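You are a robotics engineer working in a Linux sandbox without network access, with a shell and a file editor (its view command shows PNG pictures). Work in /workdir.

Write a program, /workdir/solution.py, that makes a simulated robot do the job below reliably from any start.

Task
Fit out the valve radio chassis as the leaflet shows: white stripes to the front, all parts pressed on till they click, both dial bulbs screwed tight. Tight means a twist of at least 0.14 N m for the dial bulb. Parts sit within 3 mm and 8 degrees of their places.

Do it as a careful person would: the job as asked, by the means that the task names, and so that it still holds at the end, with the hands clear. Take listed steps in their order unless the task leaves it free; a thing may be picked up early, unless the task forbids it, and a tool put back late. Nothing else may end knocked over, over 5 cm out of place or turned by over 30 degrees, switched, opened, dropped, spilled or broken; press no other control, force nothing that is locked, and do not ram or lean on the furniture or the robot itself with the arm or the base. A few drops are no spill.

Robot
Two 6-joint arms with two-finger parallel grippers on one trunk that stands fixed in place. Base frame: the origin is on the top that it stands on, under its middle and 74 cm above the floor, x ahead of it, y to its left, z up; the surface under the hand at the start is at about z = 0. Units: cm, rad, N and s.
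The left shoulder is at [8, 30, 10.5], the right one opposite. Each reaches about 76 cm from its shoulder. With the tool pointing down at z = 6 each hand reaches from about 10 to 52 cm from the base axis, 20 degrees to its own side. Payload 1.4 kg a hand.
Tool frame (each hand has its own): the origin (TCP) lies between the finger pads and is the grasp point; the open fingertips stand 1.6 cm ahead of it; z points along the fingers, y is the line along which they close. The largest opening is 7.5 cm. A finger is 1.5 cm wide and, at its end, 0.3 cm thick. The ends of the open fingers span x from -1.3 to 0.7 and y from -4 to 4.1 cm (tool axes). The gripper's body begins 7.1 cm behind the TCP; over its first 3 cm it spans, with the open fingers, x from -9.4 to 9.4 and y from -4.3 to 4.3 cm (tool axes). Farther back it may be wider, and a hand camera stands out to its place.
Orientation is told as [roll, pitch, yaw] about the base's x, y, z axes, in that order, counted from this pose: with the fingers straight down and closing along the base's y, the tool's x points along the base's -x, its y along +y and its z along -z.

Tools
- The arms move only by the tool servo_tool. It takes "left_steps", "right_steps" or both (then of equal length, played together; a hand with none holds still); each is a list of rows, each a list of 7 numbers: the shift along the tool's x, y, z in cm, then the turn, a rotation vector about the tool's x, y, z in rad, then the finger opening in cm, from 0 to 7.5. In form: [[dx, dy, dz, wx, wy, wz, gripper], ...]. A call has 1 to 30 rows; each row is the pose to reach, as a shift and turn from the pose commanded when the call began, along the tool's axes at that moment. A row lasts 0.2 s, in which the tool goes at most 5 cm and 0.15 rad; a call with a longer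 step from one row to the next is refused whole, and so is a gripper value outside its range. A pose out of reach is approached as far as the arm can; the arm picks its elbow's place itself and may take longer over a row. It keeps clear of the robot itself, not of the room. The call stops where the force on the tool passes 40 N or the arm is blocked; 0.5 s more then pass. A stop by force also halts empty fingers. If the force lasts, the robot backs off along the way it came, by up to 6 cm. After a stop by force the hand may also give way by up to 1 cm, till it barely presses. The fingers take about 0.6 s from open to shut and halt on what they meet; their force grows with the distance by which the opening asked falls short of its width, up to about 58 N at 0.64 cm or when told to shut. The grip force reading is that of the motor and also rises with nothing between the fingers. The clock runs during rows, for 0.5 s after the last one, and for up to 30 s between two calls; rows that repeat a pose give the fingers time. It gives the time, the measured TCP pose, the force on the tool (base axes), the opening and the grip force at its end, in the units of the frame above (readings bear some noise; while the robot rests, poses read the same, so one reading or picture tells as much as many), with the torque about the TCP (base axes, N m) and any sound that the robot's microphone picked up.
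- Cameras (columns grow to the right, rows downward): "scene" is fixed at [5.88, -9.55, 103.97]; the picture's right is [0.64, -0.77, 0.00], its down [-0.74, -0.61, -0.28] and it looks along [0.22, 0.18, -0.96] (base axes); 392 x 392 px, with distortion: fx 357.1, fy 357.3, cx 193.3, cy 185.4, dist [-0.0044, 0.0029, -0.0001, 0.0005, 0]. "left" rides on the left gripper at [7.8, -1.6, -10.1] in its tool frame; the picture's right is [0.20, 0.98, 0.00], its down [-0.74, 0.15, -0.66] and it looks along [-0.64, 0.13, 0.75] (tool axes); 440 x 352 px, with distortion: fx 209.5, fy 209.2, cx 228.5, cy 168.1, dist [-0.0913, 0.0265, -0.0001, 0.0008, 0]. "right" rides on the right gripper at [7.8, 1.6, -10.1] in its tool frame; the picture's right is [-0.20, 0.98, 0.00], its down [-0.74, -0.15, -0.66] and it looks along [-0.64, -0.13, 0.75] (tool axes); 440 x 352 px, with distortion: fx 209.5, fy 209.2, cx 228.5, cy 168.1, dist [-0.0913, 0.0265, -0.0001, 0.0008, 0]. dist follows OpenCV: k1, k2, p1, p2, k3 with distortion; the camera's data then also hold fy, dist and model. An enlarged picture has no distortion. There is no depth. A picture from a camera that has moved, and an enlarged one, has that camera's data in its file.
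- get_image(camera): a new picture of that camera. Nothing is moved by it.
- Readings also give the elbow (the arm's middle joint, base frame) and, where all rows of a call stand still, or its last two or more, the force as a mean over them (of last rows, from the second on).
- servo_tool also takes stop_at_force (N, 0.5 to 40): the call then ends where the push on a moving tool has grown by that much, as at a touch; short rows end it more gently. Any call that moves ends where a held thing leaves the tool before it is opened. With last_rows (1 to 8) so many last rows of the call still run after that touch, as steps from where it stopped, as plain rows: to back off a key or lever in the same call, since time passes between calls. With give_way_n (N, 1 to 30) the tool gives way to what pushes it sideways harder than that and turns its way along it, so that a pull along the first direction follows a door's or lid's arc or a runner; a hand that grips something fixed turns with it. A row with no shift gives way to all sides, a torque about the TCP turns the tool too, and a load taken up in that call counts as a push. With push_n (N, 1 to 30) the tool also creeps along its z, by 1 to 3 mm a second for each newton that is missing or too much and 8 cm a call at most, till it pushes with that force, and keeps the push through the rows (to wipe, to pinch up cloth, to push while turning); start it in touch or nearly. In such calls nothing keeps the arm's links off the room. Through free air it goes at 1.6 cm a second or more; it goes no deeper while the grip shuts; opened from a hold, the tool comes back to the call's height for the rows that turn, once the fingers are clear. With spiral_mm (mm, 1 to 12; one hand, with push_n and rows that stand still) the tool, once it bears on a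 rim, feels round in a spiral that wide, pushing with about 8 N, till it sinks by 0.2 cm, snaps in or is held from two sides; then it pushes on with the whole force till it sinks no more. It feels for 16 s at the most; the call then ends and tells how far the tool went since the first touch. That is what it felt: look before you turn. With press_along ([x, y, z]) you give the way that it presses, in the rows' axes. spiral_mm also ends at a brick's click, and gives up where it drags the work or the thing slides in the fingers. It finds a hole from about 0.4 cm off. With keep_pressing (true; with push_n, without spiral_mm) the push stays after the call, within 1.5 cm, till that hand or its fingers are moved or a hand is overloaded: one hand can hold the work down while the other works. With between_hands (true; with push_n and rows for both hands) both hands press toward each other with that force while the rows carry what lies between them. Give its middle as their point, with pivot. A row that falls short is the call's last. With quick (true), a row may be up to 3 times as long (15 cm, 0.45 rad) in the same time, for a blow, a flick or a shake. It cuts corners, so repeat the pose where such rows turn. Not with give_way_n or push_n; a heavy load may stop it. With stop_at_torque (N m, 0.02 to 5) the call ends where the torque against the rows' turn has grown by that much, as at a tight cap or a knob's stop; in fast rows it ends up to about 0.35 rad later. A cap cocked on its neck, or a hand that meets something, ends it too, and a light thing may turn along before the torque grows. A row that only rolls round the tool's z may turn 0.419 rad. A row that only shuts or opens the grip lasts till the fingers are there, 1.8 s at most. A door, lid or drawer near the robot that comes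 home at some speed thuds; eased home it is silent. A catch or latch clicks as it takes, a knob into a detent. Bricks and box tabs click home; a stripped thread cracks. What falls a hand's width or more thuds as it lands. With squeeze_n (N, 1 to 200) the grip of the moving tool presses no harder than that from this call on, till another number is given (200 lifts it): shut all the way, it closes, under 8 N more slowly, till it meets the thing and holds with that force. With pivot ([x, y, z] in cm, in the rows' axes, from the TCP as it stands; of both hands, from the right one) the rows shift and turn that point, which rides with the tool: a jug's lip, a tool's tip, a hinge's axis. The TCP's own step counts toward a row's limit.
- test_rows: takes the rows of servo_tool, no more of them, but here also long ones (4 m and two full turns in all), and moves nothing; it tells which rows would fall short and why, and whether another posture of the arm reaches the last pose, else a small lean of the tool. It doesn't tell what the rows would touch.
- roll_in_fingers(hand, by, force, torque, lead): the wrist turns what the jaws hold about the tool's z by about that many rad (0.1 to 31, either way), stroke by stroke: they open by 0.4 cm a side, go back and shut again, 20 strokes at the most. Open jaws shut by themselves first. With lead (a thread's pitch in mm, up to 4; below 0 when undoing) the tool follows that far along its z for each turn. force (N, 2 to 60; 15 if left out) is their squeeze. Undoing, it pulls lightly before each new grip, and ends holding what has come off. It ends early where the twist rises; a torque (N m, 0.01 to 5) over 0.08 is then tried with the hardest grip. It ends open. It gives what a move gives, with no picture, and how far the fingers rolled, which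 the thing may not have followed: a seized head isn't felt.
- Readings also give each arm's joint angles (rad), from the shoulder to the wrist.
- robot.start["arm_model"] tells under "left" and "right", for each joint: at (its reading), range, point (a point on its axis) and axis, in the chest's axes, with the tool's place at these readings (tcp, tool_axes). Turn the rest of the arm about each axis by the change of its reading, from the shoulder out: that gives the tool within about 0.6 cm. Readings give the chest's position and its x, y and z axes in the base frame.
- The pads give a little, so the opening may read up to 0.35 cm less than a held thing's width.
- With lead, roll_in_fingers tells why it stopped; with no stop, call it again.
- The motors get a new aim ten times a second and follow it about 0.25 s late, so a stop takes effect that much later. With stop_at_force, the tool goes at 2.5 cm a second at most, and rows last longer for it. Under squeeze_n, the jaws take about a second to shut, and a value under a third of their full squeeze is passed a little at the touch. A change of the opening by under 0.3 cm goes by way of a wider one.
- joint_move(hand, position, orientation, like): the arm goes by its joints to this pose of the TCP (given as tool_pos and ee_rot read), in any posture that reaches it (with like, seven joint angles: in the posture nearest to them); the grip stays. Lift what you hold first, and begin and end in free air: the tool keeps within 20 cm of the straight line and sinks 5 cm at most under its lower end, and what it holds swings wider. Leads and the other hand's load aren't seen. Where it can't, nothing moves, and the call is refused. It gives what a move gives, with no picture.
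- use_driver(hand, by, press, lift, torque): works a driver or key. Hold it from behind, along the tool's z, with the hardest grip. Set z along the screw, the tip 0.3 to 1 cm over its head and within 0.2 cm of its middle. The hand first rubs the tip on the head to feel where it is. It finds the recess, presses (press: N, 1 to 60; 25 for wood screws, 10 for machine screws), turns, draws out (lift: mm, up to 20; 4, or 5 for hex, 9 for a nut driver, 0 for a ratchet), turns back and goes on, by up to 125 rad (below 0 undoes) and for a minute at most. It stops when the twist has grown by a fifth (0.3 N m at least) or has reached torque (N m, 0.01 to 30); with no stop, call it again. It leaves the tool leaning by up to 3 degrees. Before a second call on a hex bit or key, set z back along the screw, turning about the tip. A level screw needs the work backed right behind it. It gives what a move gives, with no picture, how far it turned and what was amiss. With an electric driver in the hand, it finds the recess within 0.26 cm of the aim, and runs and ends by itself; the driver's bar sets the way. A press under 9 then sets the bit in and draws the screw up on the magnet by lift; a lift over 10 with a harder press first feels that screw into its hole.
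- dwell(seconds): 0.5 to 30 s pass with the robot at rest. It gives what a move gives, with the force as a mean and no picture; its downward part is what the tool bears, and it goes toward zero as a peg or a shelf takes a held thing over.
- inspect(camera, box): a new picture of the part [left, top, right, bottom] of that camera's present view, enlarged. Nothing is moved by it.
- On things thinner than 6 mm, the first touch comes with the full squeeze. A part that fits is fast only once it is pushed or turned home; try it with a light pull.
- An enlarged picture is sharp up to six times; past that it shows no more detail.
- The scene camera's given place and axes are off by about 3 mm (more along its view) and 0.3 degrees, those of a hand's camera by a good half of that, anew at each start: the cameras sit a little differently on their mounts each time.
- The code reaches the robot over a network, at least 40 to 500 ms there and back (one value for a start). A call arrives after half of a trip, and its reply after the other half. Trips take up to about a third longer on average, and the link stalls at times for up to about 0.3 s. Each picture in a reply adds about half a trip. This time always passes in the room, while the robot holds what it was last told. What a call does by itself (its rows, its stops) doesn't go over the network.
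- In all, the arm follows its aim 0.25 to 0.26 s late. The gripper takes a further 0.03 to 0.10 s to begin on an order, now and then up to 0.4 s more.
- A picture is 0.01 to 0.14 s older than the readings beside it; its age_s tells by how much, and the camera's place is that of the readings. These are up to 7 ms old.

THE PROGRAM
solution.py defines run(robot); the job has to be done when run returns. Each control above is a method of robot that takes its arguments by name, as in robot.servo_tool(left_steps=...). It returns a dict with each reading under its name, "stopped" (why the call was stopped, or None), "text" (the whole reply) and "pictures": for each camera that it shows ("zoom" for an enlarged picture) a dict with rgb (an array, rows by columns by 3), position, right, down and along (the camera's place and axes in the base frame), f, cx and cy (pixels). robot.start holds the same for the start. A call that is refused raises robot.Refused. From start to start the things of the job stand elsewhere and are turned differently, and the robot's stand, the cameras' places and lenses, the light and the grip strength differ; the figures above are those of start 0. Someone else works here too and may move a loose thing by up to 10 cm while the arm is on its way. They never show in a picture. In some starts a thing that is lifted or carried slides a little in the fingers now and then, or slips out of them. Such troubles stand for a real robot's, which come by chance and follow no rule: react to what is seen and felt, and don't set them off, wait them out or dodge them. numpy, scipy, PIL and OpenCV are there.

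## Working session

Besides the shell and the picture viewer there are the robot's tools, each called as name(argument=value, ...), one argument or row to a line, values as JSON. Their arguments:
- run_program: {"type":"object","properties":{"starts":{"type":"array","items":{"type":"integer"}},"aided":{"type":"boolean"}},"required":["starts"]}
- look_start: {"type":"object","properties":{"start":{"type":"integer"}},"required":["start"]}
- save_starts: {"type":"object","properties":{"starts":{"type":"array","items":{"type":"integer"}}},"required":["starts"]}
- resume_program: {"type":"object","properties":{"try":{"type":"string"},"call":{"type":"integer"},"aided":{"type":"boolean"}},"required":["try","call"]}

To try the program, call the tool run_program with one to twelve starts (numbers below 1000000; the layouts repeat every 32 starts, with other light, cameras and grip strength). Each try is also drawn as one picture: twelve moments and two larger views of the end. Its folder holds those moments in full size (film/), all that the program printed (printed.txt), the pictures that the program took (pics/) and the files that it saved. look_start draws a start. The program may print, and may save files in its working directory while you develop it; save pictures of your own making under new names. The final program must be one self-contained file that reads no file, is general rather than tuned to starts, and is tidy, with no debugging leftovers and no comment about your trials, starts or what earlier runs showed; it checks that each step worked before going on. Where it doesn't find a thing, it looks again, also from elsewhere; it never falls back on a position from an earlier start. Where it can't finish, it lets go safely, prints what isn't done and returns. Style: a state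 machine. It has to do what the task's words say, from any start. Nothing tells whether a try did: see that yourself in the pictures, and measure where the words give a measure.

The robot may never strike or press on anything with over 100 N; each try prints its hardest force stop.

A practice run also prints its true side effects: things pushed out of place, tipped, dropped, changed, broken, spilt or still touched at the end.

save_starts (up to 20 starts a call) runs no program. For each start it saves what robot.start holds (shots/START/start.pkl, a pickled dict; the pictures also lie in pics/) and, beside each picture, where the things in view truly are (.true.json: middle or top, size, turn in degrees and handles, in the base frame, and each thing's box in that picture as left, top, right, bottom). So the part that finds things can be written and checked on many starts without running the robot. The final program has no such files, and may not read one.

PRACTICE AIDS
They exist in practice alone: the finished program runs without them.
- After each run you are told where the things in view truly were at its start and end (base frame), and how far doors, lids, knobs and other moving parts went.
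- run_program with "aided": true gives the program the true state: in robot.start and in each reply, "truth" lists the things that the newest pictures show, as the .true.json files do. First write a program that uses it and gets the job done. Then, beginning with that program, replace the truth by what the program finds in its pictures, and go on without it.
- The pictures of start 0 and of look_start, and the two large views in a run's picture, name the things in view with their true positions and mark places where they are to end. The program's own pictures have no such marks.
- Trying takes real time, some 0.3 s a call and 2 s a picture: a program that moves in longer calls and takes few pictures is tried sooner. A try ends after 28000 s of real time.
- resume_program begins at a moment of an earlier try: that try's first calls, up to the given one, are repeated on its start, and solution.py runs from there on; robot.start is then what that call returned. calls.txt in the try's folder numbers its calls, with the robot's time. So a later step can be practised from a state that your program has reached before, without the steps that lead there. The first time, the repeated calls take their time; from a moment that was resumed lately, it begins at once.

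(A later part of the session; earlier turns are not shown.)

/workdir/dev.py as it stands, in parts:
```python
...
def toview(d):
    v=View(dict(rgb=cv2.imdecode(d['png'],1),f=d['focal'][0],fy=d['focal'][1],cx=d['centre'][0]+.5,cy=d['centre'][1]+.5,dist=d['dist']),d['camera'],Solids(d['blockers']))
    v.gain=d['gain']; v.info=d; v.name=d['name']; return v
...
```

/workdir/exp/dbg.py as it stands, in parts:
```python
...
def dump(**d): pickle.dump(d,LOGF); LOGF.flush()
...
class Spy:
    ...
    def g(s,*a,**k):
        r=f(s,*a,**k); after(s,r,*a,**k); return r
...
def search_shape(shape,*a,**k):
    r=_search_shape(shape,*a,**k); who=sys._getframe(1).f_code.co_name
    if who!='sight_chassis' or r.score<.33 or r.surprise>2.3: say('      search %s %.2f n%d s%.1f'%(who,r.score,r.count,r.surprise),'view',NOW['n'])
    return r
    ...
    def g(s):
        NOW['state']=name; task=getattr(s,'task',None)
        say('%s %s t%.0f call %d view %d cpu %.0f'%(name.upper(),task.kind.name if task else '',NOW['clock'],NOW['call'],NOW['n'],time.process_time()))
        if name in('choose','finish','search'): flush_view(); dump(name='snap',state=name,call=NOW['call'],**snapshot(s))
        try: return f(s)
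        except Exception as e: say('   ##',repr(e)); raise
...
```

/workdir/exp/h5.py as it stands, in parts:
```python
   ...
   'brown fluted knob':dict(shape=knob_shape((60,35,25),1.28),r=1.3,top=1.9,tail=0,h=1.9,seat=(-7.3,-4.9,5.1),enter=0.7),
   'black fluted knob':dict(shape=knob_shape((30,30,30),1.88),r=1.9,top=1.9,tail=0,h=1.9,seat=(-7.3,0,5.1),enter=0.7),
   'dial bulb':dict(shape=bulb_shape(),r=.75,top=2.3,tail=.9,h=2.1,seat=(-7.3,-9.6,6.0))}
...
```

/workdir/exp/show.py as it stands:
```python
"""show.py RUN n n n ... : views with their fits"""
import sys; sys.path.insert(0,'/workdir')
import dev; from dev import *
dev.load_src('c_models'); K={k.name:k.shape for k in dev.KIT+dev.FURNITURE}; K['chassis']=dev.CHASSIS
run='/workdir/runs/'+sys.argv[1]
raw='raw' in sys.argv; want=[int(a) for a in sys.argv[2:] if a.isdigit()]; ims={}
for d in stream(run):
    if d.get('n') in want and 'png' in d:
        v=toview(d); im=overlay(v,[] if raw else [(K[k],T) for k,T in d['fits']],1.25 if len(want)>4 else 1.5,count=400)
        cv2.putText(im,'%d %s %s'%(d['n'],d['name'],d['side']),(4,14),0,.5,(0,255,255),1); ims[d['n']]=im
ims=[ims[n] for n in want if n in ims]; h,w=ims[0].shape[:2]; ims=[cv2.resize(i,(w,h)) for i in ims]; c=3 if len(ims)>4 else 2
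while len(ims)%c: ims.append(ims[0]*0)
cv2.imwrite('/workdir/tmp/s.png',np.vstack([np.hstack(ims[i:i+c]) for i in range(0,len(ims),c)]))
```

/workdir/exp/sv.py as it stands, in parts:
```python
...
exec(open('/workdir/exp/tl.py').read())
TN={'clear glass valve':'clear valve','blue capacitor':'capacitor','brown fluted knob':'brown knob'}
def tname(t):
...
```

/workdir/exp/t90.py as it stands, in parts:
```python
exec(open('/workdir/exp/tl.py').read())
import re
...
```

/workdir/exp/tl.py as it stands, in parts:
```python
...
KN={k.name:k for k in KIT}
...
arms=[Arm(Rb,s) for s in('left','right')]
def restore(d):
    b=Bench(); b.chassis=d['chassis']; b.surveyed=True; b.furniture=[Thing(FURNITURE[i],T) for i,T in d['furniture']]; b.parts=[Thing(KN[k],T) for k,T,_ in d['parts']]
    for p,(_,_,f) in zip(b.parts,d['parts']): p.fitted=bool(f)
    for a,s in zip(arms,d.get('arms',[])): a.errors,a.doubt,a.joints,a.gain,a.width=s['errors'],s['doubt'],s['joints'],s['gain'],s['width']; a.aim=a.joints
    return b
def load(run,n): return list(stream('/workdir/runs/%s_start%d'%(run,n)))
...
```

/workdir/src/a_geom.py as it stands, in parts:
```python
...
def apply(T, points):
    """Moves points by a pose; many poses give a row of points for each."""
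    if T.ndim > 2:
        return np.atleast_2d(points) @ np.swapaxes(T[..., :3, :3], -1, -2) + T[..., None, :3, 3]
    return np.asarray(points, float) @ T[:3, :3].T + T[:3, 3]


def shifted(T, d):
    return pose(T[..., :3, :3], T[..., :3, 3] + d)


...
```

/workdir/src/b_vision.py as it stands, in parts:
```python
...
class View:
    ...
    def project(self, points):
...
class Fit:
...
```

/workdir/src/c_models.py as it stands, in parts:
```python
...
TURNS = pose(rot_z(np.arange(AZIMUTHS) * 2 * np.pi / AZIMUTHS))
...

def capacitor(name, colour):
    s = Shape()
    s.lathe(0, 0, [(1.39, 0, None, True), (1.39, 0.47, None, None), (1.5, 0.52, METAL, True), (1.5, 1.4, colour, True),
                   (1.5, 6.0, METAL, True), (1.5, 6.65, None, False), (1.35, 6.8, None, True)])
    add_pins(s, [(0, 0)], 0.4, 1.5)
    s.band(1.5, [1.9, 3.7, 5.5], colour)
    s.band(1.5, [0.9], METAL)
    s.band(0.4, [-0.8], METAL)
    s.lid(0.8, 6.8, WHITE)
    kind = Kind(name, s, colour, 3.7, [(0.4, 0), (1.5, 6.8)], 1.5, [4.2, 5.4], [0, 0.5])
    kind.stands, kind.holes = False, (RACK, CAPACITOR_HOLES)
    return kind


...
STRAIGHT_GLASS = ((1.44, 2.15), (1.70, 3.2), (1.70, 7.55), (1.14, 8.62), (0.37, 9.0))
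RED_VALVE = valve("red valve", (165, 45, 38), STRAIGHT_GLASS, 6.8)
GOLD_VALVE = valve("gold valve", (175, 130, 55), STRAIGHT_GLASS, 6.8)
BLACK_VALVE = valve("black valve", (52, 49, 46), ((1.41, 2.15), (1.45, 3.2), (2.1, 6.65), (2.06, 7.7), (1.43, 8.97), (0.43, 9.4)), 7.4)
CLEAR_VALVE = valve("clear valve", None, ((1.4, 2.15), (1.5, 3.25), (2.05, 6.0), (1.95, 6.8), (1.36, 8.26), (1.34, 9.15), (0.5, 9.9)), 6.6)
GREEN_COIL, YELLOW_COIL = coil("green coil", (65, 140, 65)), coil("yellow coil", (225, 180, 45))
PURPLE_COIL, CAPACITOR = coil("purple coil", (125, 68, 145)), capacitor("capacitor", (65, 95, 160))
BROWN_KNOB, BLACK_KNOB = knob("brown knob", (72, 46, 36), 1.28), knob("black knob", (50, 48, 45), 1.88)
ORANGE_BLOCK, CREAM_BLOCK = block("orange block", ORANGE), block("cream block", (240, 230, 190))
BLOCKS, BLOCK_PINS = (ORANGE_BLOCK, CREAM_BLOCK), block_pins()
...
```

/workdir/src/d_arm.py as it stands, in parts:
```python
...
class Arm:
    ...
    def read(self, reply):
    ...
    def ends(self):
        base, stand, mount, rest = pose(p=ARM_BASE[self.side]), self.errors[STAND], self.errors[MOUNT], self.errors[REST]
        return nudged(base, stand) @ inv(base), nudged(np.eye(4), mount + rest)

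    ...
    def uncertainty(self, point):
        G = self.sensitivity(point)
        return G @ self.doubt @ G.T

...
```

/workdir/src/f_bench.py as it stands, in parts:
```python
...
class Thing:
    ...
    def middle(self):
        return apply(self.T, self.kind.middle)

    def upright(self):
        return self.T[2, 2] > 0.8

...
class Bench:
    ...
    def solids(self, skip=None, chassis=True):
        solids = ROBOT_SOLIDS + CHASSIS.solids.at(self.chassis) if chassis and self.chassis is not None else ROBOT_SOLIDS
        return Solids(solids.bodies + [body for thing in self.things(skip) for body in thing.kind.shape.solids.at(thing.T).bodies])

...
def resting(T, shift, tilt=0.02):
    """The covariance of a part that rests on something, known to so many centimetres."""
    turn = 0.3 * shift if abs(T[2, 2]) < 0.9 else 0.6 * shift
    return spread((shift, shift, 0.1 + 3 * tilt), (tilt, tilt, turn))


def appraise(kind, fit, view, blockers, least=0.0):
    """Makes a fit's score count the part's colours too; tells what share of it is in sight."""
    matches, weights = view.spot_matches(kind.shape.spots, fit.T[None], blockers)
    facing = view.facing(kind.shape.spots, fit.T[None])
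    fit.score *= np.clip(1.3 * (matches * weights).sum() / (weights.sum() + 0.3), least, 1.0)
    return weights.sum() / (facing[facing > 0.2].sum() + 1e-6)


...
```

```bash
cd /workdir; cat > exp/t91.py <<'EOF'
# replay the first locate of every INSPECT
exec(open('/workdir/exp/tl.py').read())
import re
TR={'red valve':'red valve','gold valve':'gold valve','clear valve':'clear glass valve','black valve':'black valve','capacitor':'blue capacitor','brown knob':'brown fluted knob','black knob':'black fluted knob','orange block':'fuse plug','cream block':'voltage plug'}
cases=[]
for n in map(int,sys.argv[2:]):
    L=load(sys.argv[1],n); txt=open('/workdir/runs/%s_start%d/out.txt'%(sys.argv[1],n)).read()
    for name,call,v0,body in re.findall(r'^INSPECT (.*?) t\d+ call (\d+) view (\d+) cpu \d+\n(.*?)(?=^[A-Z])',txt,re.S|re.M):
        nxt=txt[txt.index(body)+len(body):][:6] if body else ''
        for d in L:
            if d.get('name')=='inspect' and d['n']>int(v0) and (d['n']-int(v0))%2==0:
                if d['n']>int(v0)+2 and ('view %d\n'%d['n']) not in body: break
                sn=[e for e in L if e['name']=='snap' and e['call']<=int(call)][-1]
                cases.append(dict(start=n,view=d,snap=sn,name=name,next=nxt))
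pickle.dump(cases,open('/workdir/tmp/insp_%s.pk'%sys.argv[1],'wb')); print(len(cases))
EOF
python exp/t91.py 025 19 20 21 22 23 24 26 27 28 29 30 31
cat > exp/t92.py <<'EOF'
exec(open('/workdir/exp/tl.py').read())
TR={'clear valve':'clear glass valve','capacitor':'blue capacitor','brown knob':'brown fluted knob','black knob':'black fluted knob','orange block':'fuse plug','cream block':'voltage plug'}
cases=pickle.load(open('/workdir/tmp/insp_025.pk','rb'))
print(cases[0]['view']['truth'][:2])
for c in cases:
    d=c['view']; v=toview(d); b=restore(c['snap']); kind=KN[c['name']]
    loose=[p for p in b.parts if not p.fitted]
    part=min(loose,key=lambda p:np.linalg.norm(v.project(p.ends().mean(0))[0]-v.size/2)+(200 if p.kind is not kind else 0)); kind=part.kind
    arm=arms[d['side']=='right']; arm.joints=d['joints']; doubt=arm.uncertainty(part.T[:3,3]); bl=b.solids(part)
    reach=min(1.6*v.focal[0]/np.linalg.norm(part.middle()-v.camera[:3,3]),90)
    turned = shifted(np.roll(TURNS, 6, 0) @ shifted(part.T, -part.middle()), part.middle())
    same=[[part.T]] if part.upright() else np.split(turned,2)
    fit=max((search_shape(kind.shape,g,v,doubt+resting(g[0],.8),reach,bl,count=300) for g in same),key=Fit.merit); e=fit.score
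    sh=appraise(kind,fit,v,bl)
    tr=[np.linalg.norm(np.array(t.get('middle',[0,0,0]))[:2]-apply(fit.T,kind.middle)[:2]) for t in d['truth'] or [] if t['name']==TR.get(kind.name,kind.name)]
    if fit.score<.3: print(c['start'],d['n'],kind.name,'up' if part.upright() else 'ly','edge %.2f all %.2f n%d seen %.2f surprise %.1f'%(e,fit.score,fit.count,sh,fit.surprise),'moved %.1f'%np.linalg.norm(fit.T[:3,3]-part.T[:3,3]),'true %.1f'%min(tr,default=-1),c['next'])
EOF
python exp/t92.py
```

```text
458
[{'name': 'valve radio chassis', 'centre': [30.6, 12.5, 4.4], 'size': [33.0, 21.0, 8.8], 'yaw': -91.0, 'tilt': 0, 'foot_top_z': [0.0, 8.8]}, {'name': 'red valve', 'centre': [28.4, 41.0, 5.8], 'size': [3.4, 3.4, 10.5], 'yaw': -70.0, 'tilt': 0, 'foot_top_z': [0.5, 11.0]}]
19 48 orange block ly edge 0.41 all 0.30 n288 seen 1.00 surprise 0.7 moved 1.8 true -1.0 PLAN o
19 62 orange block up edge 0.64 all 0.11 n295 seen 1.00 surprise 1.2 moved 0.3 true -1.0 PLAN o
20 37 brown knob up edge 0.05 all 0.00 n291 seen 1.00 surprise 0.1 moved 1.1 true -1.0 SEARCH
20 39 brown knob up edge 0.04 all 0.00 n300 seen 1.00 surprise 0.2 moved 1.4 true -1.0 SEARCH
20 51 brown knob ly edge 0.23 all 0.19 n219 seen 1.00 surprise 0.2 moved 2.0 true -1.0 PLAN b
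20 57 brown knob up edge 0.25 all 0.25 n300 seen 1.00 surprise 0.5 moved 1.0 true -1.0 PLAN b
21 42 brown knob up edge 0.03 all 0.00 n300 seen 1.00 surprise 0.2 moved 1.0 true -1.0 SEARCH
21 44 brown knob up edge 0.07 all 0.00 n300 seen 1.00 surprise 0.2 moved 0.8 true -1.0 SEARCH
21 61 orange block ly edge 0.53 all 0.26 n285 seen 1.00 surprise 0.7 moved 0.1 true -1.0 PLAN o
21 67 orange block ly edge 0.47 all 0.29 n288 seen 1.00 surprise 1.0 moved 1.8 true -1.0 PLAN o
21 82 orange block up edge 0.63 all 0.00 n294 seen 1.00 surprise 0.3 moved 0.1 true -1.0 PLAN o
21 98 cream block ly edge 0.56 all 0.27 n267 seen 1.00 surprise 0.3 moved 2.1 true -1.0 PLAN c
21 120 cream block ly edge 0.54 all 0.20 n292 seen 1.00 surprise 0.8 moved 2.1 true -1.0 PLAN c
22 29 dial bulb up edge 0.48 all 0.26 n187 seen 0.72 surprise 0.6 moved 0.2 true 29.5 PLAN d
22 60 cream block ly edge 0.52 all 0.25 n288 seen 1.00 surprise 0.5 moved 0.1 true -1.0 PLAN c
22 69 cream block ly edge 0.52 all 0.26 n296 seen 1.00 surprise 0.7 moved 2.4 true -1.0 PLAN c
22 96 cream block ly edge 0.50 all 0.29 n288 seen 1.00 surprise 1.0 moved 0.3 true -1.0 PLAN c
22 106 cream block ly edge 0.48 all 0.25 n286 seen 1.00 surprise 0.2 moved 1.8 true -1.0 PLAN c
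22 110 cream block ly edge 0.63 all 0.21 n294 seen 1.00 surprise 0.9 moved 0.2 true -1.0 PLAN c
22 160 yellow coil up edge 0.55 all 0.10 n266 seen 1.00 surprise 1.7 moved 0.8 true 14.9 PLAN y
22 179 clear valve up edge 0.47 all 0.27 n209 seen 1.00 surprise 0.4 moved 0.2 true 44.5 PLAN c
23 29 dial bulb up edge 0.51 all 0.11 n185 seen 0.79 surprise 0.8 moved 0.2 true 33.3 PLAN d
23 59 cream block ly edge 0.24 all 0.22 n298 seen 1.00 surprise 0.2 moved 0.2 true -1.0 SEARCH
23 61 cream block ly edge 0.23 all 0.20 n296 seen 1.00 surprise 0.2 moved 0.4 true -1.0 SEARCH
23 63 cream block ly edge 0.25 all 0.21 n286 seen 1.00 surprise 0.1 moved 0.3 true -1.0 SEARCH
23 75 cream block ly edge 0.25 all 0.23 n284 seen 1.00 surprise 0.1 moved 2.6 true -1.0 SEARCH
23 77 cream block ly edge 0.24 all 0.22 n261 seen 1.00 surprise 0.1 moved 3.1 true -1.0 SEARCH
23 79 cream block ly edge 0.14 all 0.03 n284 seen 1.00 surprise 0.5 moved 0.9 true -1.0 SEARCH
23 93 cream block up edge 0.58 all 0.23 n267 seen 0.79 surprise 0.4 moved 0.3 true -1.0 PLAN c
24 38 brown knob up edge 0.70 all 0.07 n300 seen 1.00 surprise 0.5 moved 0.0 true -1.0 PLAN b
26 27 dial bulb up edge 0.08 all 0.07 n175 seen 0.96 surprise 0.1 moved 1.3 true 27.7 SEARCH
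26 29 dial bulb up edge 0.16 all 0.06 n194 seen 0.96 surprise 0.1 moved 1.2 true 27.7 SEARCH
26 41 dial bulb ly edge 0.34 all 0.18 n216 seen 1.00 surprise 0.2 moved 1.2 true 41.1 SEARCH
26 43 dial bulb ly edge 0.29 all 0.00 n215 seen 0.62 surprise 0.2 moved 1.4 true 41.2 SEARCH
26 56 dial bulb ly edge 0.16 all 0.00 n250 seen 1.00 surprise 0.2 moved 2.5 true 77.8 SEARCH
26 58 dial bulb ly edge 0.48 all 0.00 n31 seen 0.00 surprise 0.2 moved 1.4 true 79.0 SEARCH
26 60 dial bulb ly edge 0.55 all 0.00 n19 seen 0.00 surprise 0.2 moved 1.4 true 77.8 SEARCH
26 62 dial bulb ly edge 0.19 all 0.01 n214 seen 1.00 surprise 0.1 moved 2.5 true 77.6 SEARCH
26 85 dial bulb ly edge 0.18 all 0.00 n284 seen 1.00 surprise 0.2 moved 0.3 true 72.2 SEARCH
26 87 dial bulb ly edge 0.21 all 0.00 n233 seen 1.00 surprise 0.1 moved 1.4 true 72.6 SEARCH
26 100 dial bulb ly edge 0.26 all 0.07 n269 seen 1.00 surprise 0.2 moved 0.7 true 39.0 SEARCH
26 102 dial bulb ly edge 0.27 all 0.15 n201 seen 1.00 surprise 0.3 moved 1.2 true 39.6 SEARCH
26 107 dial bulb ly edge 0.32 all 0.00 n207 seen 1.00 surprise 0.7 moved 1.8 true 25.7 SEARCH
26 109 dial bulb ly edge 0.29 all 0.09 n241 seen 1.00 surprise 1.0 moved 1.1 true 25.7 SEARCH
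26 113 dial bulb ly edge 0.27 all 0.04 n169 seen 0.72 surprise 0.8 moved 1.1 true 47.2 SEARCH
26 115 dial bulb ly edge 0.18 all 0.00 n230 seen 1.00 surprise 0.2 moved 3.5 true 47.1 SEARCH
26 123 brown knob up edge 0.04 all 0.00 n300 seen 1.00 surprise 0.1 moved 0.2 true -1.0 SEARCH
26 125 brown knob up edge 0.06 all 0.00 n214 seen 1.00 surprise 0.2 moved 1.3 true -1.0 SEARCH
26 128 brown knob up edge 0.05 all 0.01 n300 seen 1.00 surprise 0.2 moved 1.3 true -1.0 SEARCH
26 130 brown knob up edge 0.05 all 0.00 n229 seen 1.00 surprise 0.1 moved 1.9 true -1.0 SEARCH
26 141 brown knob up edge 0.65 all 0.15 n300 seen 1.00 surprise 0.5 moved 0.2 true -1.0 PLAN b
26 146 black knob up edge 0.05 all 0.00 n300 seen 1.00 surprise 0.2 moved 0.7 true -1.0 SEARCH
26 148 black knob up edge 0.07 all 0.01 n300 seen 1.00 surprise 0.1 moved 1.6 true -1.0 SEARCH
26 151 black knob up edge 0.18 all 0.16 n268 seen 0.94 surprise 0.1 moved 1.4 true -1.0 PLAN b
26 155 black knob ly edge 0.25 all 0.22 n283 seen 1.00 surprise 0.7 moved 1.0 true -1.0 PLAN b
26 209 yellow coil up edge 0.02 all 0.00 n242 seen 1.00 surprise 0.1 moved 2.0 true 41.5 SEARCH
26 211 yellow coil up edge 0.02 all 0.00 n245 seen 1.00 surprise 0.2 moved 2.0 true 42.6 SEARCH
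26 214 yellow coil up edge 0.23 all 0.16 n248 seen 1.00 surprise 0.8 moved 1.0 true 39.7 PLAN y
26 219 green coil up edge 0.01 all 0.00 n278 seen 1.00 surprise 0.1 moved 0.8 true 49.4 SEARCH
26 221 green coil up edge 0.01 all 0.00 n238 seen 0.81 surprise 0.1 moved 1.5 true 49.8 SEARCH
26 229 green coil ly edge 0.34 all 0.00 n31 seen 0.00 surprise 0.2 moved 1.6 true 58.6 PLAN g
26 231 green coil ly edge 0.18 all 0.13 n286 seen 1.00 surprise 0.8 moved 5.2 true 57.7 PLAN g
26 237 green coil ly edge 0.28 all 0.28 n295 seen 1.00 surprise 0.4 moved 1.0 true 13.4 PLAN g
26 255 clear valve up edge 0.42 all 0.29 n136 seen 0.63 surprise 0.5 moved 0.1 true 64.6 PLAN c
26 259 clear valve up edge 0.41 all 0.27 n217 seen 1.00 surprise 0.6 moved 0.2 true 64.5 PLAN c
27 49 orange block up edge 0.58 all 0.01 n292 seen 1.00 surprise 1.2 moved 0.4 true -1.0 PLAN o
27 112 clear valve up edge 0.44 all 0.29 n208 seen 1.00 surprise 0.3 moved 0.2 true 49.1 PLAN c
28 51 orange block ly edge 0.10 all 0.01 n271 seen 1.00 surprise 0.4 moved 1.5 true -1.0 SEARCH
28 53 orange block ly edge 0.06 all 0.00 n288 seen 1.00 surprise 0.2 moved 1.5 true -1.0 SEARCH
28 73 cream block ly edge 0.62 all 0.27 n300 seen 1.00 surprise 0.9 moved 0.2 true -1.0 PLAN c
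28 78 cream block up edge 0.60 all 0.15 n257 seen 0.68 surprise 1.0 moved 0.3 true -1.0 SEARCH
28 82 cream block up edge 0.66 all 0.03 n271 seen 0.71 surprise 1.0 moved 0.3 true -1.0 SEARCH
29 57 orange block up edge 0.61 all 0.02 n294 seen 1.00 surprise 1.6 moved 0.3 true -1.0 PLAN o
29 89 cream block ly edge 0.72 all 0.30 n282 seen 1.00 surprise 0.7 moved 2.3 true -1.0 PLAN c
29 121 capacitor ly edge 0.24 all 0.19 n293 seen 1.00 surprise 0.7 moved 1.0 true 15.4 PLAN c
30 32 dial bulb up edge 0.53 all 0.11 n185 seen 0.78 surprise 0.8 moved 0.1 true 31.9 PLAN d
30 75 orange block up edge 0.70 all 0.00 n295 seen 1.00 surprise 1.3 moved 0.2 true -1.0 PLAN o
30 135 capacitor up edge 0.13 all 0.13 n289 seen 1.00 surprise 0.3 moved 0.6 true 38.9 SEARCH
30 137 capacitor up edge 0.19 all 0.19 n285 seen 1.00 surprise 0.7 moved 0.5 true 38.5 SEARCH
30 196 purple coil ly edge 0.14 all 0.14 n250 seen 1.00 surprise 0.2 moved 1.0 true 47.7 PLAN p
31 46 black knob up edge 0.01 all 0.00 n231 seen 1.00 surprise 0.1 moved 1.5 true -1.0 SEARCH
31 48 black knob up edge 0.06 all 0.00 n260 seen 1.00 surprise 0.1 moved 1.4 true -1.0 SEARCH
31 83 cream block ly edge 0.34 all 0.29 n295 seen 1.00 surprise 0.3 moved 1.6 true -1.0 PLAN c
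31 86 cream block ly edge 0.54 all 0.28 n300 seen 1.00 surprise 2.6 moved 1.1 true -1.0 PLAN c
31 97 cream block ly edge 0.50 all 0.21 n300 seen 1.00 surprise 1.0 moved 0.3 true -1.0 PLAN c
```

```bash
cd /workdir; ./lg 025 26 0 130 'zzz' | cut -c1-130 | head -90; python exp/show.py 025_start26 8 9 10 11 12 13 14 15 26
```

```text
FIND_CHASSIS t0 c0 v0
 seek_chassis 0.62 n498 s0.3 view 0
CALIBRATE t12 c5 v0
 learn 0.60 n444 s1.8 [-0.64 -1.49 -0.74 -0.6 3.31 -0.14]
 learn 0.65 n405 s1.0 [-0.32 0.35 0.02 0.05 0.43 0. ]
 learn 0.70 n346 s1.3 [0.25 -0.41 0.22 -0.45 -0.4 0.09]
 learn 0.72 n463 s1.2 [-0.73 0.29 1.01 1.31 1.29 -1.08]
 learn 0.73 n389 s1.4 [0.29 -0.34 0.18 -0.08 -0.39 0.02]
 learn 0.67 n474 s1.4 [0.29 0.1 0.06 0.04 0.02 -0.19]
SURVEY t57 c18 v6
 sight_chassis 0.00 n0 s0.0 view 7
 chassis not seen, view 7
 learn 0.75 n420 s0.9 [-0.03 0.24 0.18 0.34 -0.03 0.04]
 chassis not seen, view 9
 chassis not seen, view 10
 learn 0.67 n218 s0.7 [-0.11 0.11 -0.02 0.14 -0.02 -0. ]
 learn 0.64 n354 s0.8 [0.01 -0.11 -0.06 -0.24 -0.02 -0.05]
 learn 0.48 n152 s0.7 [-0.02 -0.07 -0.07 -0.22 0.04 0.01]
 learn 0.61 n147 s1.9 [-0.18 0.14 -0.11 0.08 0.25 0.12]
 sight_chassis 0.00 n0 s0.0 view 15
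 chassis not seen, view 15
 sight_chassis 0.00 n0 s0.0 view 16
 chassis not seen, view 16
 chassis not seen, view 17
 sight_chassis 0.00 n0 s0.0 view 18
 chassis not seen, view 18
 learn 0.60 n418 s0.7 [-0. -0.08 0.03 -0.01 0.05 0. ]
 found leaflet [53.49 32.45 -0. ] [0.09 0.01]
 found leaflet [53.91 -29.04 -0. ] [0.33 0.01]
 found board [35.01 6.85 0. ] [-0.04 0.01]
 found rack [34.97 58.11 0. ] [-0. 0.01]
 found tray [28.42 -10.02 -0. ] [-0.07 0. ]
 found speaker basket [44.51 -10.27 0. ] [-2.46 0.01]
 found red valve [28.3 61.74 2.01] [-3.2 0.24]
 found black knob [37.23 2.5 2.01] [-0.1 0.1]
 found red valve [28.34 54.54 1.97] [-0.98 0.19]
 found brown knob [35.33 8.14 2. ] [0.19 0.05]
 found black valve [41.18 61.58 1.96] [-5.5 0.16]
 found screening can [21.86 54.55 2.03] [0.87 0.29]
 found screening can [21.88 61.68 2. ] [1.12 0.25]
 found cream block [12.18 8.81 0.78] [99.04 90.35]
 found orange block [46.05 18.69 0.77] [-111.99 90.28]
 found dial bulb [28.4 10.38 2. ] [-0.11 0.02]
 found dial bulb [28.49 3.32 2. ] [0.02 0.02]
 found brown knob [21.92 10.45 2. ] [0.47 0.06]
 found gold valve [34.77 61.64 1.96] [-6.15 0.2 ]
 found screening can [47.57 61.48 2. ] [0.36 0.22]
 found green coil [47.62 10.33 1.98] [3.39 0.12]
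 found clear valve [34.74 54.51 2.04] [-0.6 0.32]
 found capacitor [3.24 45.78 1.5 ] [166.76 90.19]
 found capacitor [49.28 45.06 1.47] [-161.62 89.15]
 found yellow coil [41.16 10.77 2.05] [-2.54 0.07]
 found purple coil [47.1 25.38 1.48] [0.71 0.13]
```

View /workdir/runs/025_start26/film.png

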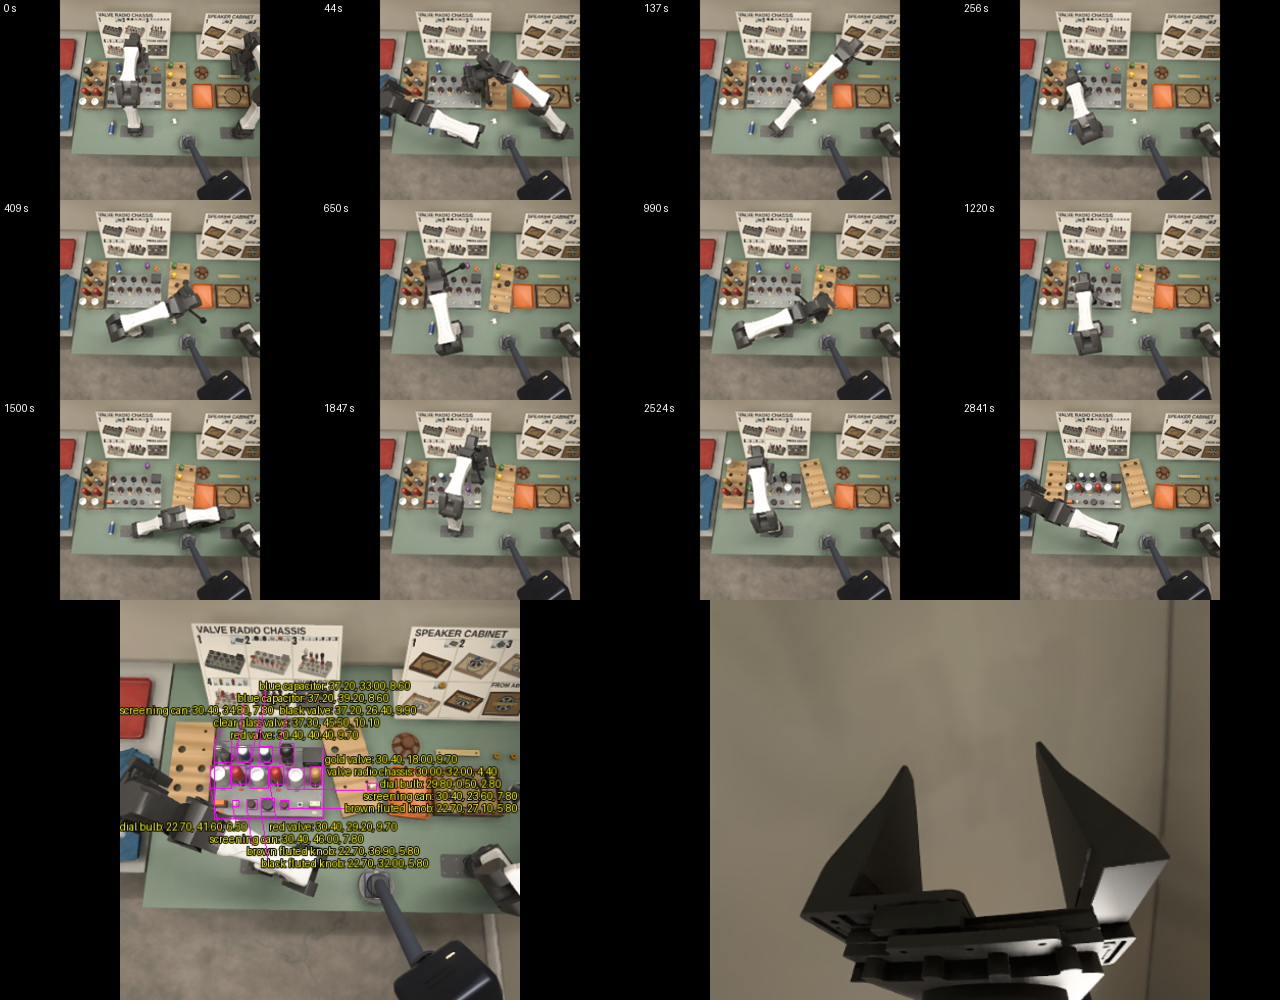

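```bash
cd /workdir; ./lg 025 26 130 400 'learn|search|twist|grip \(|load|lower|align' | cut -c1-150 | head -50; python exp/show.py 025_start26 20 21 22 23 24 25 26 27 28
```

```text
SEARCH t148 c48 v19
 missing []
INSPECT t148 c48 v19 dial bulb
 thing dial bulb True [28.28 10.43 2.08] [0.33 1.53]
 plan dial bulb cost 0.38 direct 636 425
APPROACH t181 c52 v21
 thing dial bulb True [28.32 10.49 2.12] [0.38 2.64]
 pick left 46 of 1800 z [-0.05 0.01 -1. ]
GRIP t186 c54 v22
 down [-0.02 0.04 -0.07 -0.07 0.07 0.06] [0. 0.1 0.3]
 lifted F [-0.1 -0.6 -1.8]
CARRY t198 c61 v22
 goal True None [22.62 42.08 6. ] [60.01 0. ] q [0.55 -0.04 1.97 1.28 -0.03 0.03]
INSERT t202 c62 v22
 stir [0.07 0.18] off [-0.02 -0.02 0.32 0.24 -0.2 0.18] F [0.9 -0.7 6. ] w 1.34
RELEASE t226 c76 v24
SCREW t233 c80 v24
 sits 0.61 n125 s0.4 [-0. -0.01 0.04 -0.41 -0.41 0.06]
 sits True
 down [-0.01 -0.05 -0.15 -0.12 0.35 -0.17] [-1.1 -0.7 -0.5]
 DONE dial bulb
INSPECT t378 c135 v25 dial bulb
 chassis not seen, view 26
SEARCH t392 c141 v29
 chassis not seen, view 32
 chassis not seen, view 36
 missing []
```

View /workdir/tmp/s.png

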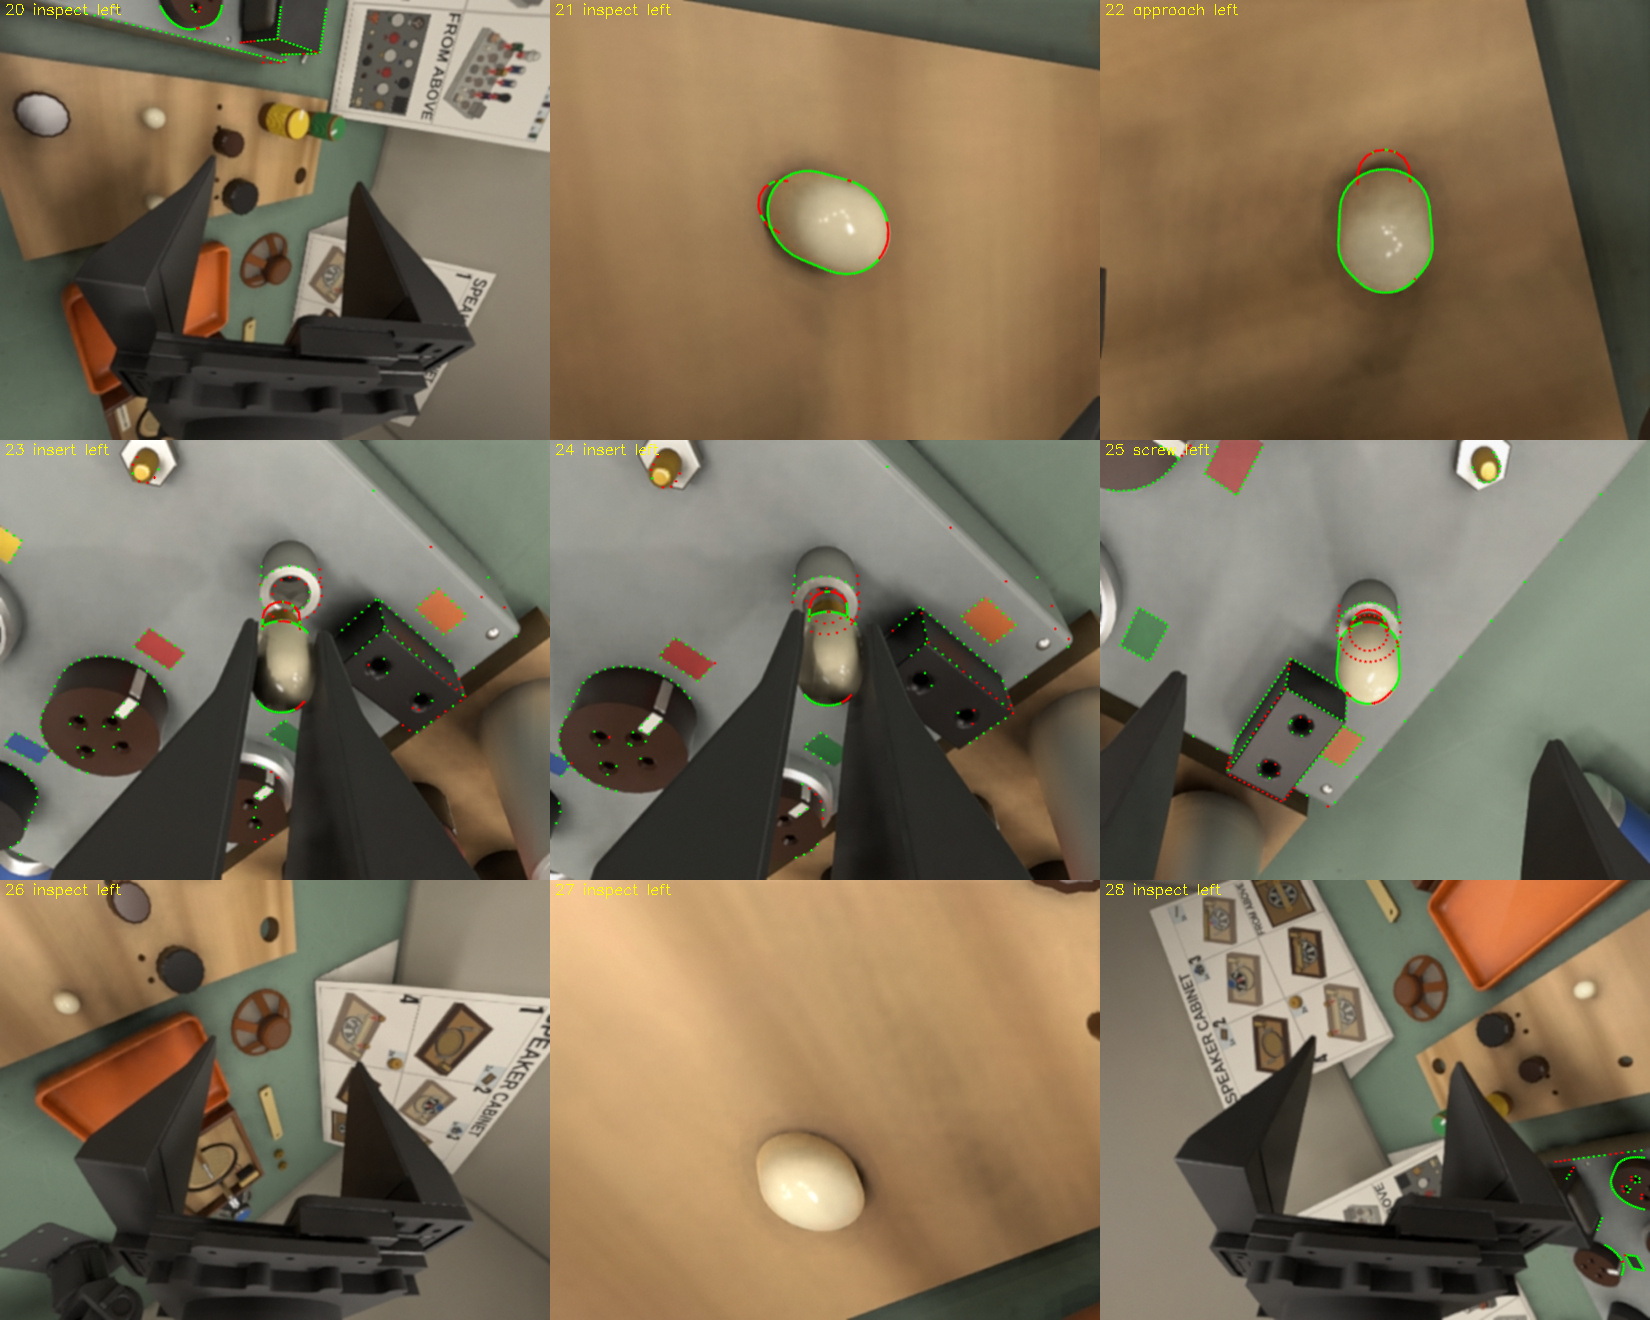

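```bash
cd /workdir; cat > exp/t93.py <<'EOF'
# jumps of things in the truth
exec(open('/workdir/exp/tl.py').read())
for n in map(int,sys.argv[2:]):
    L=load(sys.argv[1],n); last={}; clock=0; out=[]
    for d in L:
        if d['name']=='call': clock=d['r']['clock']
        if 'png' in d and d.get('truth'):
            by={}
            for t in d['truth']: by.setdefault(t['name'],[]).append(t)
            for name,ts in by.items():
                seen=last.setdefault(name,[])
                for t in ts:
                    p=np.array(t['centre'])
                    old=[s for s in seen if np.linalg.norm(s[0]-p)<.35 and (name not in('valve radio chassis',) or abs(s[2]-t['yaw'])<1.5)]
                    if old: old[0][1]=(d['n'],clock)
                    else:
                        if seen and d['n']>19 and (p[2]<4.5 or 'valve' in name and p[2]<6.3 or 'can' in name and p[2]<5.7):
                            s=min(seen,key=lambda s:np.linalg.norm(s[0]-p))
                            if np.linalg.norm(s[0]-p)<11.5 and abs(s[0][2]-p[2])<.15: out.append('%s %s->%s v%d-%d(%s) t%d-%d'%(name.replace('valve radio ','').replace('fluted ',''),s[0][:2],p[:2],s[1][0],d['n'],d['name'],s[1][1],clock))
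                        seen.append([p,(d['n'],clock),t['yaw']])
    print(n,'\n   '.join(out))
EOF
python exp/t93.py 025 19 20 21 22 23 24 26 27 28 29 30 31 | cut -c1-120
```

```text
19 
20 blue capacitor [12.6  6.7]->[ 8.7 10.6] v118-119(search) t1542-1571
21 
22 blue capacitor [ 8.6 12.9]->[ 8.1 12.6] v120-122(inspect) t1457-1486
   blue capacitor [ 8.6 12.9]->[ 8.5 13.5] v120-126(inspect) t1457-1522
   blue capacitor [ 8.1 12.6]->[ 8.  12.2] v124-138(inspect) t1491-1657
23 
24 
26 green coil [47.6  9.9]->[47.5  9.3] v24-25(screw) t209-237
   dial bulb [28.4  3. ]->[28.2  2.6] v24-25(screw) t209-237
   green coil [47.5  9.3]->[47.2  7.8] v25-26(inspect) t237-383
   yellow coil [40.6  9.7]->[40.4  8.3] v25-26(inspect) t237-383
   dial bulb [28.2  2.6]->[27.7  1.7] v25-26(inspect) t237-383
   green coil [47.2  7.8]->[47.1  7.4] v33-34(search) t418-431
   yellow coil [40.4  8.3]->[40.3  7.9] v33-34(search) t418-431
   brown knob [22. 10.]->[21.4  8.3] v8-34(search) t65-431
   dial bulb [27.7  1.7]->[27.5  1.4] v34-35(search) t431-437
   green coil [47.1  7.4]->[47.  7.] v37-38(search) t449-459
   yellow coil [40.3  7.9]->[40.3  7.5] v39-40(inspect) t463-471
   brown knob [21.4  8.3]->[21.2  8. ] v41-42(inspect) t471-478
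   brown knob [34.9  5.9]->[34.8  5.5] v42-43(inspect) t478-478
   dial bulb [27.5  1.4]->[27.3  1.1] v43-44(search) t478-491
   green coil [47.  7.]->[46.9  6.6] v45-46(search) t496-507
   yellow coil [40.3  7.5]->[40.2  7.1] v46-47(search) t507-511
   brown knob [21.2  8. ]->[21.1  7.6] v49-50(search) t523-528
   brown knob [34.8  5.5]->[34.7  5.1] v48-50(search) t515-528
   green coil [46.9  6.6]->[46.8  6.2] v50-51(search) t528-538
   dial bulb [27.3  1.1]->[27.1  0.8] v51-52(search) t538-542
   yellow coil [40.2  7.1]->[40.1  6.7] v52-53(search) t542-553
   green coil [46.8  6.2]->[46.7  5.8] v54-55(inspect) t558-570
   brown knob [21.1  7.6]->[20.9  7.3] v58-59(inspect) t576-583
   yellow coil [40.1  6.7]->[40.   6.3] v60-61(inspect) t583-592
   dial bulb [27.1  0.8]->[26.9  0.5] v60-61(inspect) t583-592
   green coil [46.7  5.8]->[46.7  5.4] v63-64(search) t597-608
   brown knob [34.7  5.1]->[34.5  4.6] v60-65(search) t583-616
   yellow coil [40.   6.3]->[39.9  5.9] v69-70(search) t638-642
   brown knob [20.9  7.3]->[20.8  6.9] v67-70(search) t626-642
   green coil [46.7  5.4]->[46.6  5. ] v70-71(search) t642-648
   dial bulb [26.9  0.5]->[26.7  0.2] v70-71(search) t642-648
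   brown knob [34.5  4.6]->[34.4  4.2] v73-75(search) t661-676
   brown knob [20.8  6.9]->[20.6  6.6] v75-76(search) t676-683
   green coil [46.6  5. ]->[46.4  4.6] v76-77(search) t683-694
   yellow coil [39.9  5.9]->[39.8  5.5] v76-77(search) t683-694
   dial bulb [26.7  0.2]->[26.5 -0.1] v77-78(search) t694-706
   brown knob [34.4  4.2]->[34.2  3.9] v78-79(search) t706-712
   green coil [46.4  4.6]->[46.3  4.2] v81-82(search) t726-739
   yellow coil [39.8  5.5]->[39.6  5.1] v81-82(search) t726-739
   brown knob [20.6  6.6]->[20.4  6.3] v81-82(search) t726-739
   dial bulb [26.5 -0.1]->[26.3 -0.4] v85-86(inspect) t751-760
   green coil [46.3  4.2]->[46.2  3.8] v88-89(search) t771-782
   brown knob [20.4  6.3]->[20.2  5.9] v89-91(search) t782-796
   yellow coil [39.6  5.1]->[39.5  4.7] v91-92(search) t796-802
   green coil [46.2  3.8]->[46.1  3.4] v92-93(search) t802-812
   dial bulb [26.3 -0.4]->[26.2 -0.8] v94-95(search) t818-824
   brown knob [20.2  5.9]->[20.   5.5] v97-99(inspect) t839-850
   green coil [46.1  3.4]->[45.9  3. ] v100-101(inspect) t850-855
   yellow coil [39.5  4.7]->[39.3  4.4] v103-104(search) t863-867
   dial bulb [26.2 -0.8]->[25.9 -1.1] v105-106(inspect) t873-883
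   green coil [45.9  3. ]->[45.6  2.8] v123-124(inspect) t954-960
   dial bulb [25.9 -1.1]->[25.7 -1.4] v136-137(inspect) t1015-1035
   dial bulb [25.7 -1.4]->[26.1 -1.5] v138-140(inspect) t1035-1059
   dial bulb [27.7  1.7]->[29.8  0.5] v34-216(insert) t431-1896
27 
28 
29 blue capacitor [47.4 24.1]->[47.2 22.5] v109-124(inspect) t1405-1614
30 chassis [30. 12.]->[30.6 12.8] v131-132(insert) t1618-1631
   blue capacitor [13.3  5.5]->[12.8  5.2] v152-154(inspect) t1774-1820
31 blue capacitor [47.2 24.4]->[46.8 22.9] v103-105(inspect) t1241-1281
   blue capacitor [46.8 22.9]->[47.  22.6] v107-114(inspect) t1286-1388
```

```bash
cd /workdir; ./lg 025 30 1575 1720 'search best' | cut -c1-170 | head -70; python exp/show.py 025_start30 129 130 131 132 133 135
```

```text
INSPECT t1578 c821 v126 capacitor
 learn 0.66 n404 s0.8 [0.06 0.12 -0.03 0.02 -0.05 -0.08]
 sight_thing 0.58 n269 s0.1 view 128
 learn 0.57 n451 s0.1 [-0.01 0.01 0.02 0.04 0.05 0.02]
 thing capacitor True [46.42 21.21 1.58] [-126.6 89.93]
 plan capacitor cost 2.81 direct 2096 767
APPROACH t1580 c824 v128
 sight_thing 0.58 n289 s1.4 view 129
 learn 0.59 n481 s1.7 [0.01 0.43 -0.21 0.07 0.31 0.42]
 thing capacitor True [46.44 21.46 1.55] [127.7 90.17]
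 pick right 1668 of 2400 z [-0.03 0.72 -0.69]
GRIP t1592 c827 v129
 down [-0.03 -0.04 0.02 0.1 -0.03 0.08] [-2.4 -1.5 -1.3]
 grip (0.0,) 2.84
 lifted F [-3.8 -2.2 -0.9]
CARRY t1606 c837 v129
 goal True None [36.34 14.62 5.92] [-15.53 0. ] q [1.24 0.96 0.66 1.4 0.72 -1.65]
INSERT t1611 c838 v129
 learn 0.64 n133 s1.1 [-0.1 -0. 0.05 -0. -0.05 0.2 ]
 sight_load 0.21 n264 s0.9 [0.12 -0.08 0.05 -0.05 -0.39 -0.03]
 sight_load 0.70 n263 s0.5 view 130
 load [0. 0. 0. 0. 0. 0.]
 align [1.75] off [0.07 -0.02 1.08 -0.94 -0.06 0.18] F [1.6 6. 0.1] w 2.84
 learn 0.65 n168 s2.5 [0.11 -0.05 0.1 0.02 0. -0.07]
 sight_load 0.74 n263 s0.3 [0.01 -0. -0. -0.04 -0.05 0.84]
 load [0. -0. 0.01 0.57 0.08 -0.61]
 ## Mishap("the capacitor can't be brought over its place")
RECOVER t1626 c850 v131
CARRY t1629 c852 v131
 goal True None [36.34 14.62 5.92] [-0.53 0. ] q [1.25 0.73 1.12 1.02 0.72 -1.9 ]
INSERT t1632 c853 v131
 sight_chassis 0.05 n204 s0.4 view 132
 chassis not seen, view 132
 sight_chassis 0.07 n172 s0.2 view 133
 chassis not seen, view 133
 follow_chassis 0.51 n89 s0.2 view 133
 follow chassis False [29.14 13.68 0. ]
 sight_load 0.18 n268 s0.7 [0.08 -0.01 0.01 0.23 0.07 -0.79]
 sight_load 0.64 n263 s0.8 view 133
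 load [0. 0. 0. 0. 0. 0.]
 ## Mishap("the place for the capacitor doesn't show")
RECOVER t1632 c855 v133
CARRY t1636 c857 v133
 ## Mishap('no way to carry the capacitor')
RECOVER t1636 c857 v133
CARRY t1639 c859 v133
 ## Mishap('no way to carry the capacitor')
RECOVER t1639 c859 v133
CARRY t1642 c861 v133
 ## Mishap('no way to carry the capacitor')
RECOVER t1642 c861 v133
PUT_BY t1644 c862 v133
 grip (3.7399999999999998,) 3.76
 grip (7.5,) 7.43
INSPECT t1670 c876 v133 capacitor
 sight_chassis 0.12 n147 s0.4 view 134
 chassis not seen, view 134
 sight_chassis 0.37 n415 s3.2 view 136
 learn 0.57 n415 s1.7 [0.78 0.86 -0.07 0.6 -0.53 1.19]
SEARCH t1681 c883 v137
 learn 0.65 n408 s1.3 [-0.07 0.08 -0.16 -0.29 0.23 0.29]
 learn 0.58 n386 s2.1 [-0.34 -0.16 -0.12 -0.24 0.36 0.35]
 sight_chassis 0.64 n393 s4.7 view 140
 learn 0.71 n392 s1.0 [0.51 0.77 0.05 0.06 -0.13 1.26]
 learn 0.71 n249 s0.9 [-0.18 0.38 0.01 0.43 0.79 0.28]
 learn 0.69 n341 s0.7 [0.03 -0.07 -0. -0.09 0.06 0.06]
 learn 0.57 n358 s1.8 [0.26 0.17 -0.1 0.04 -0.34 0.12]
 learn 0.64 n394 s0.8 [0.14 -0.1 -0.04 -0.15 -0.13 -0.02]
 learn 0.63 n302 s1.1 [0.06 0.03 0.09 0.07 -0.15 -0.01]
 learn 0.64 n410 s1.1 [0.09 -0.06 0.05 -0.11 -0.12 -0.03]
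```

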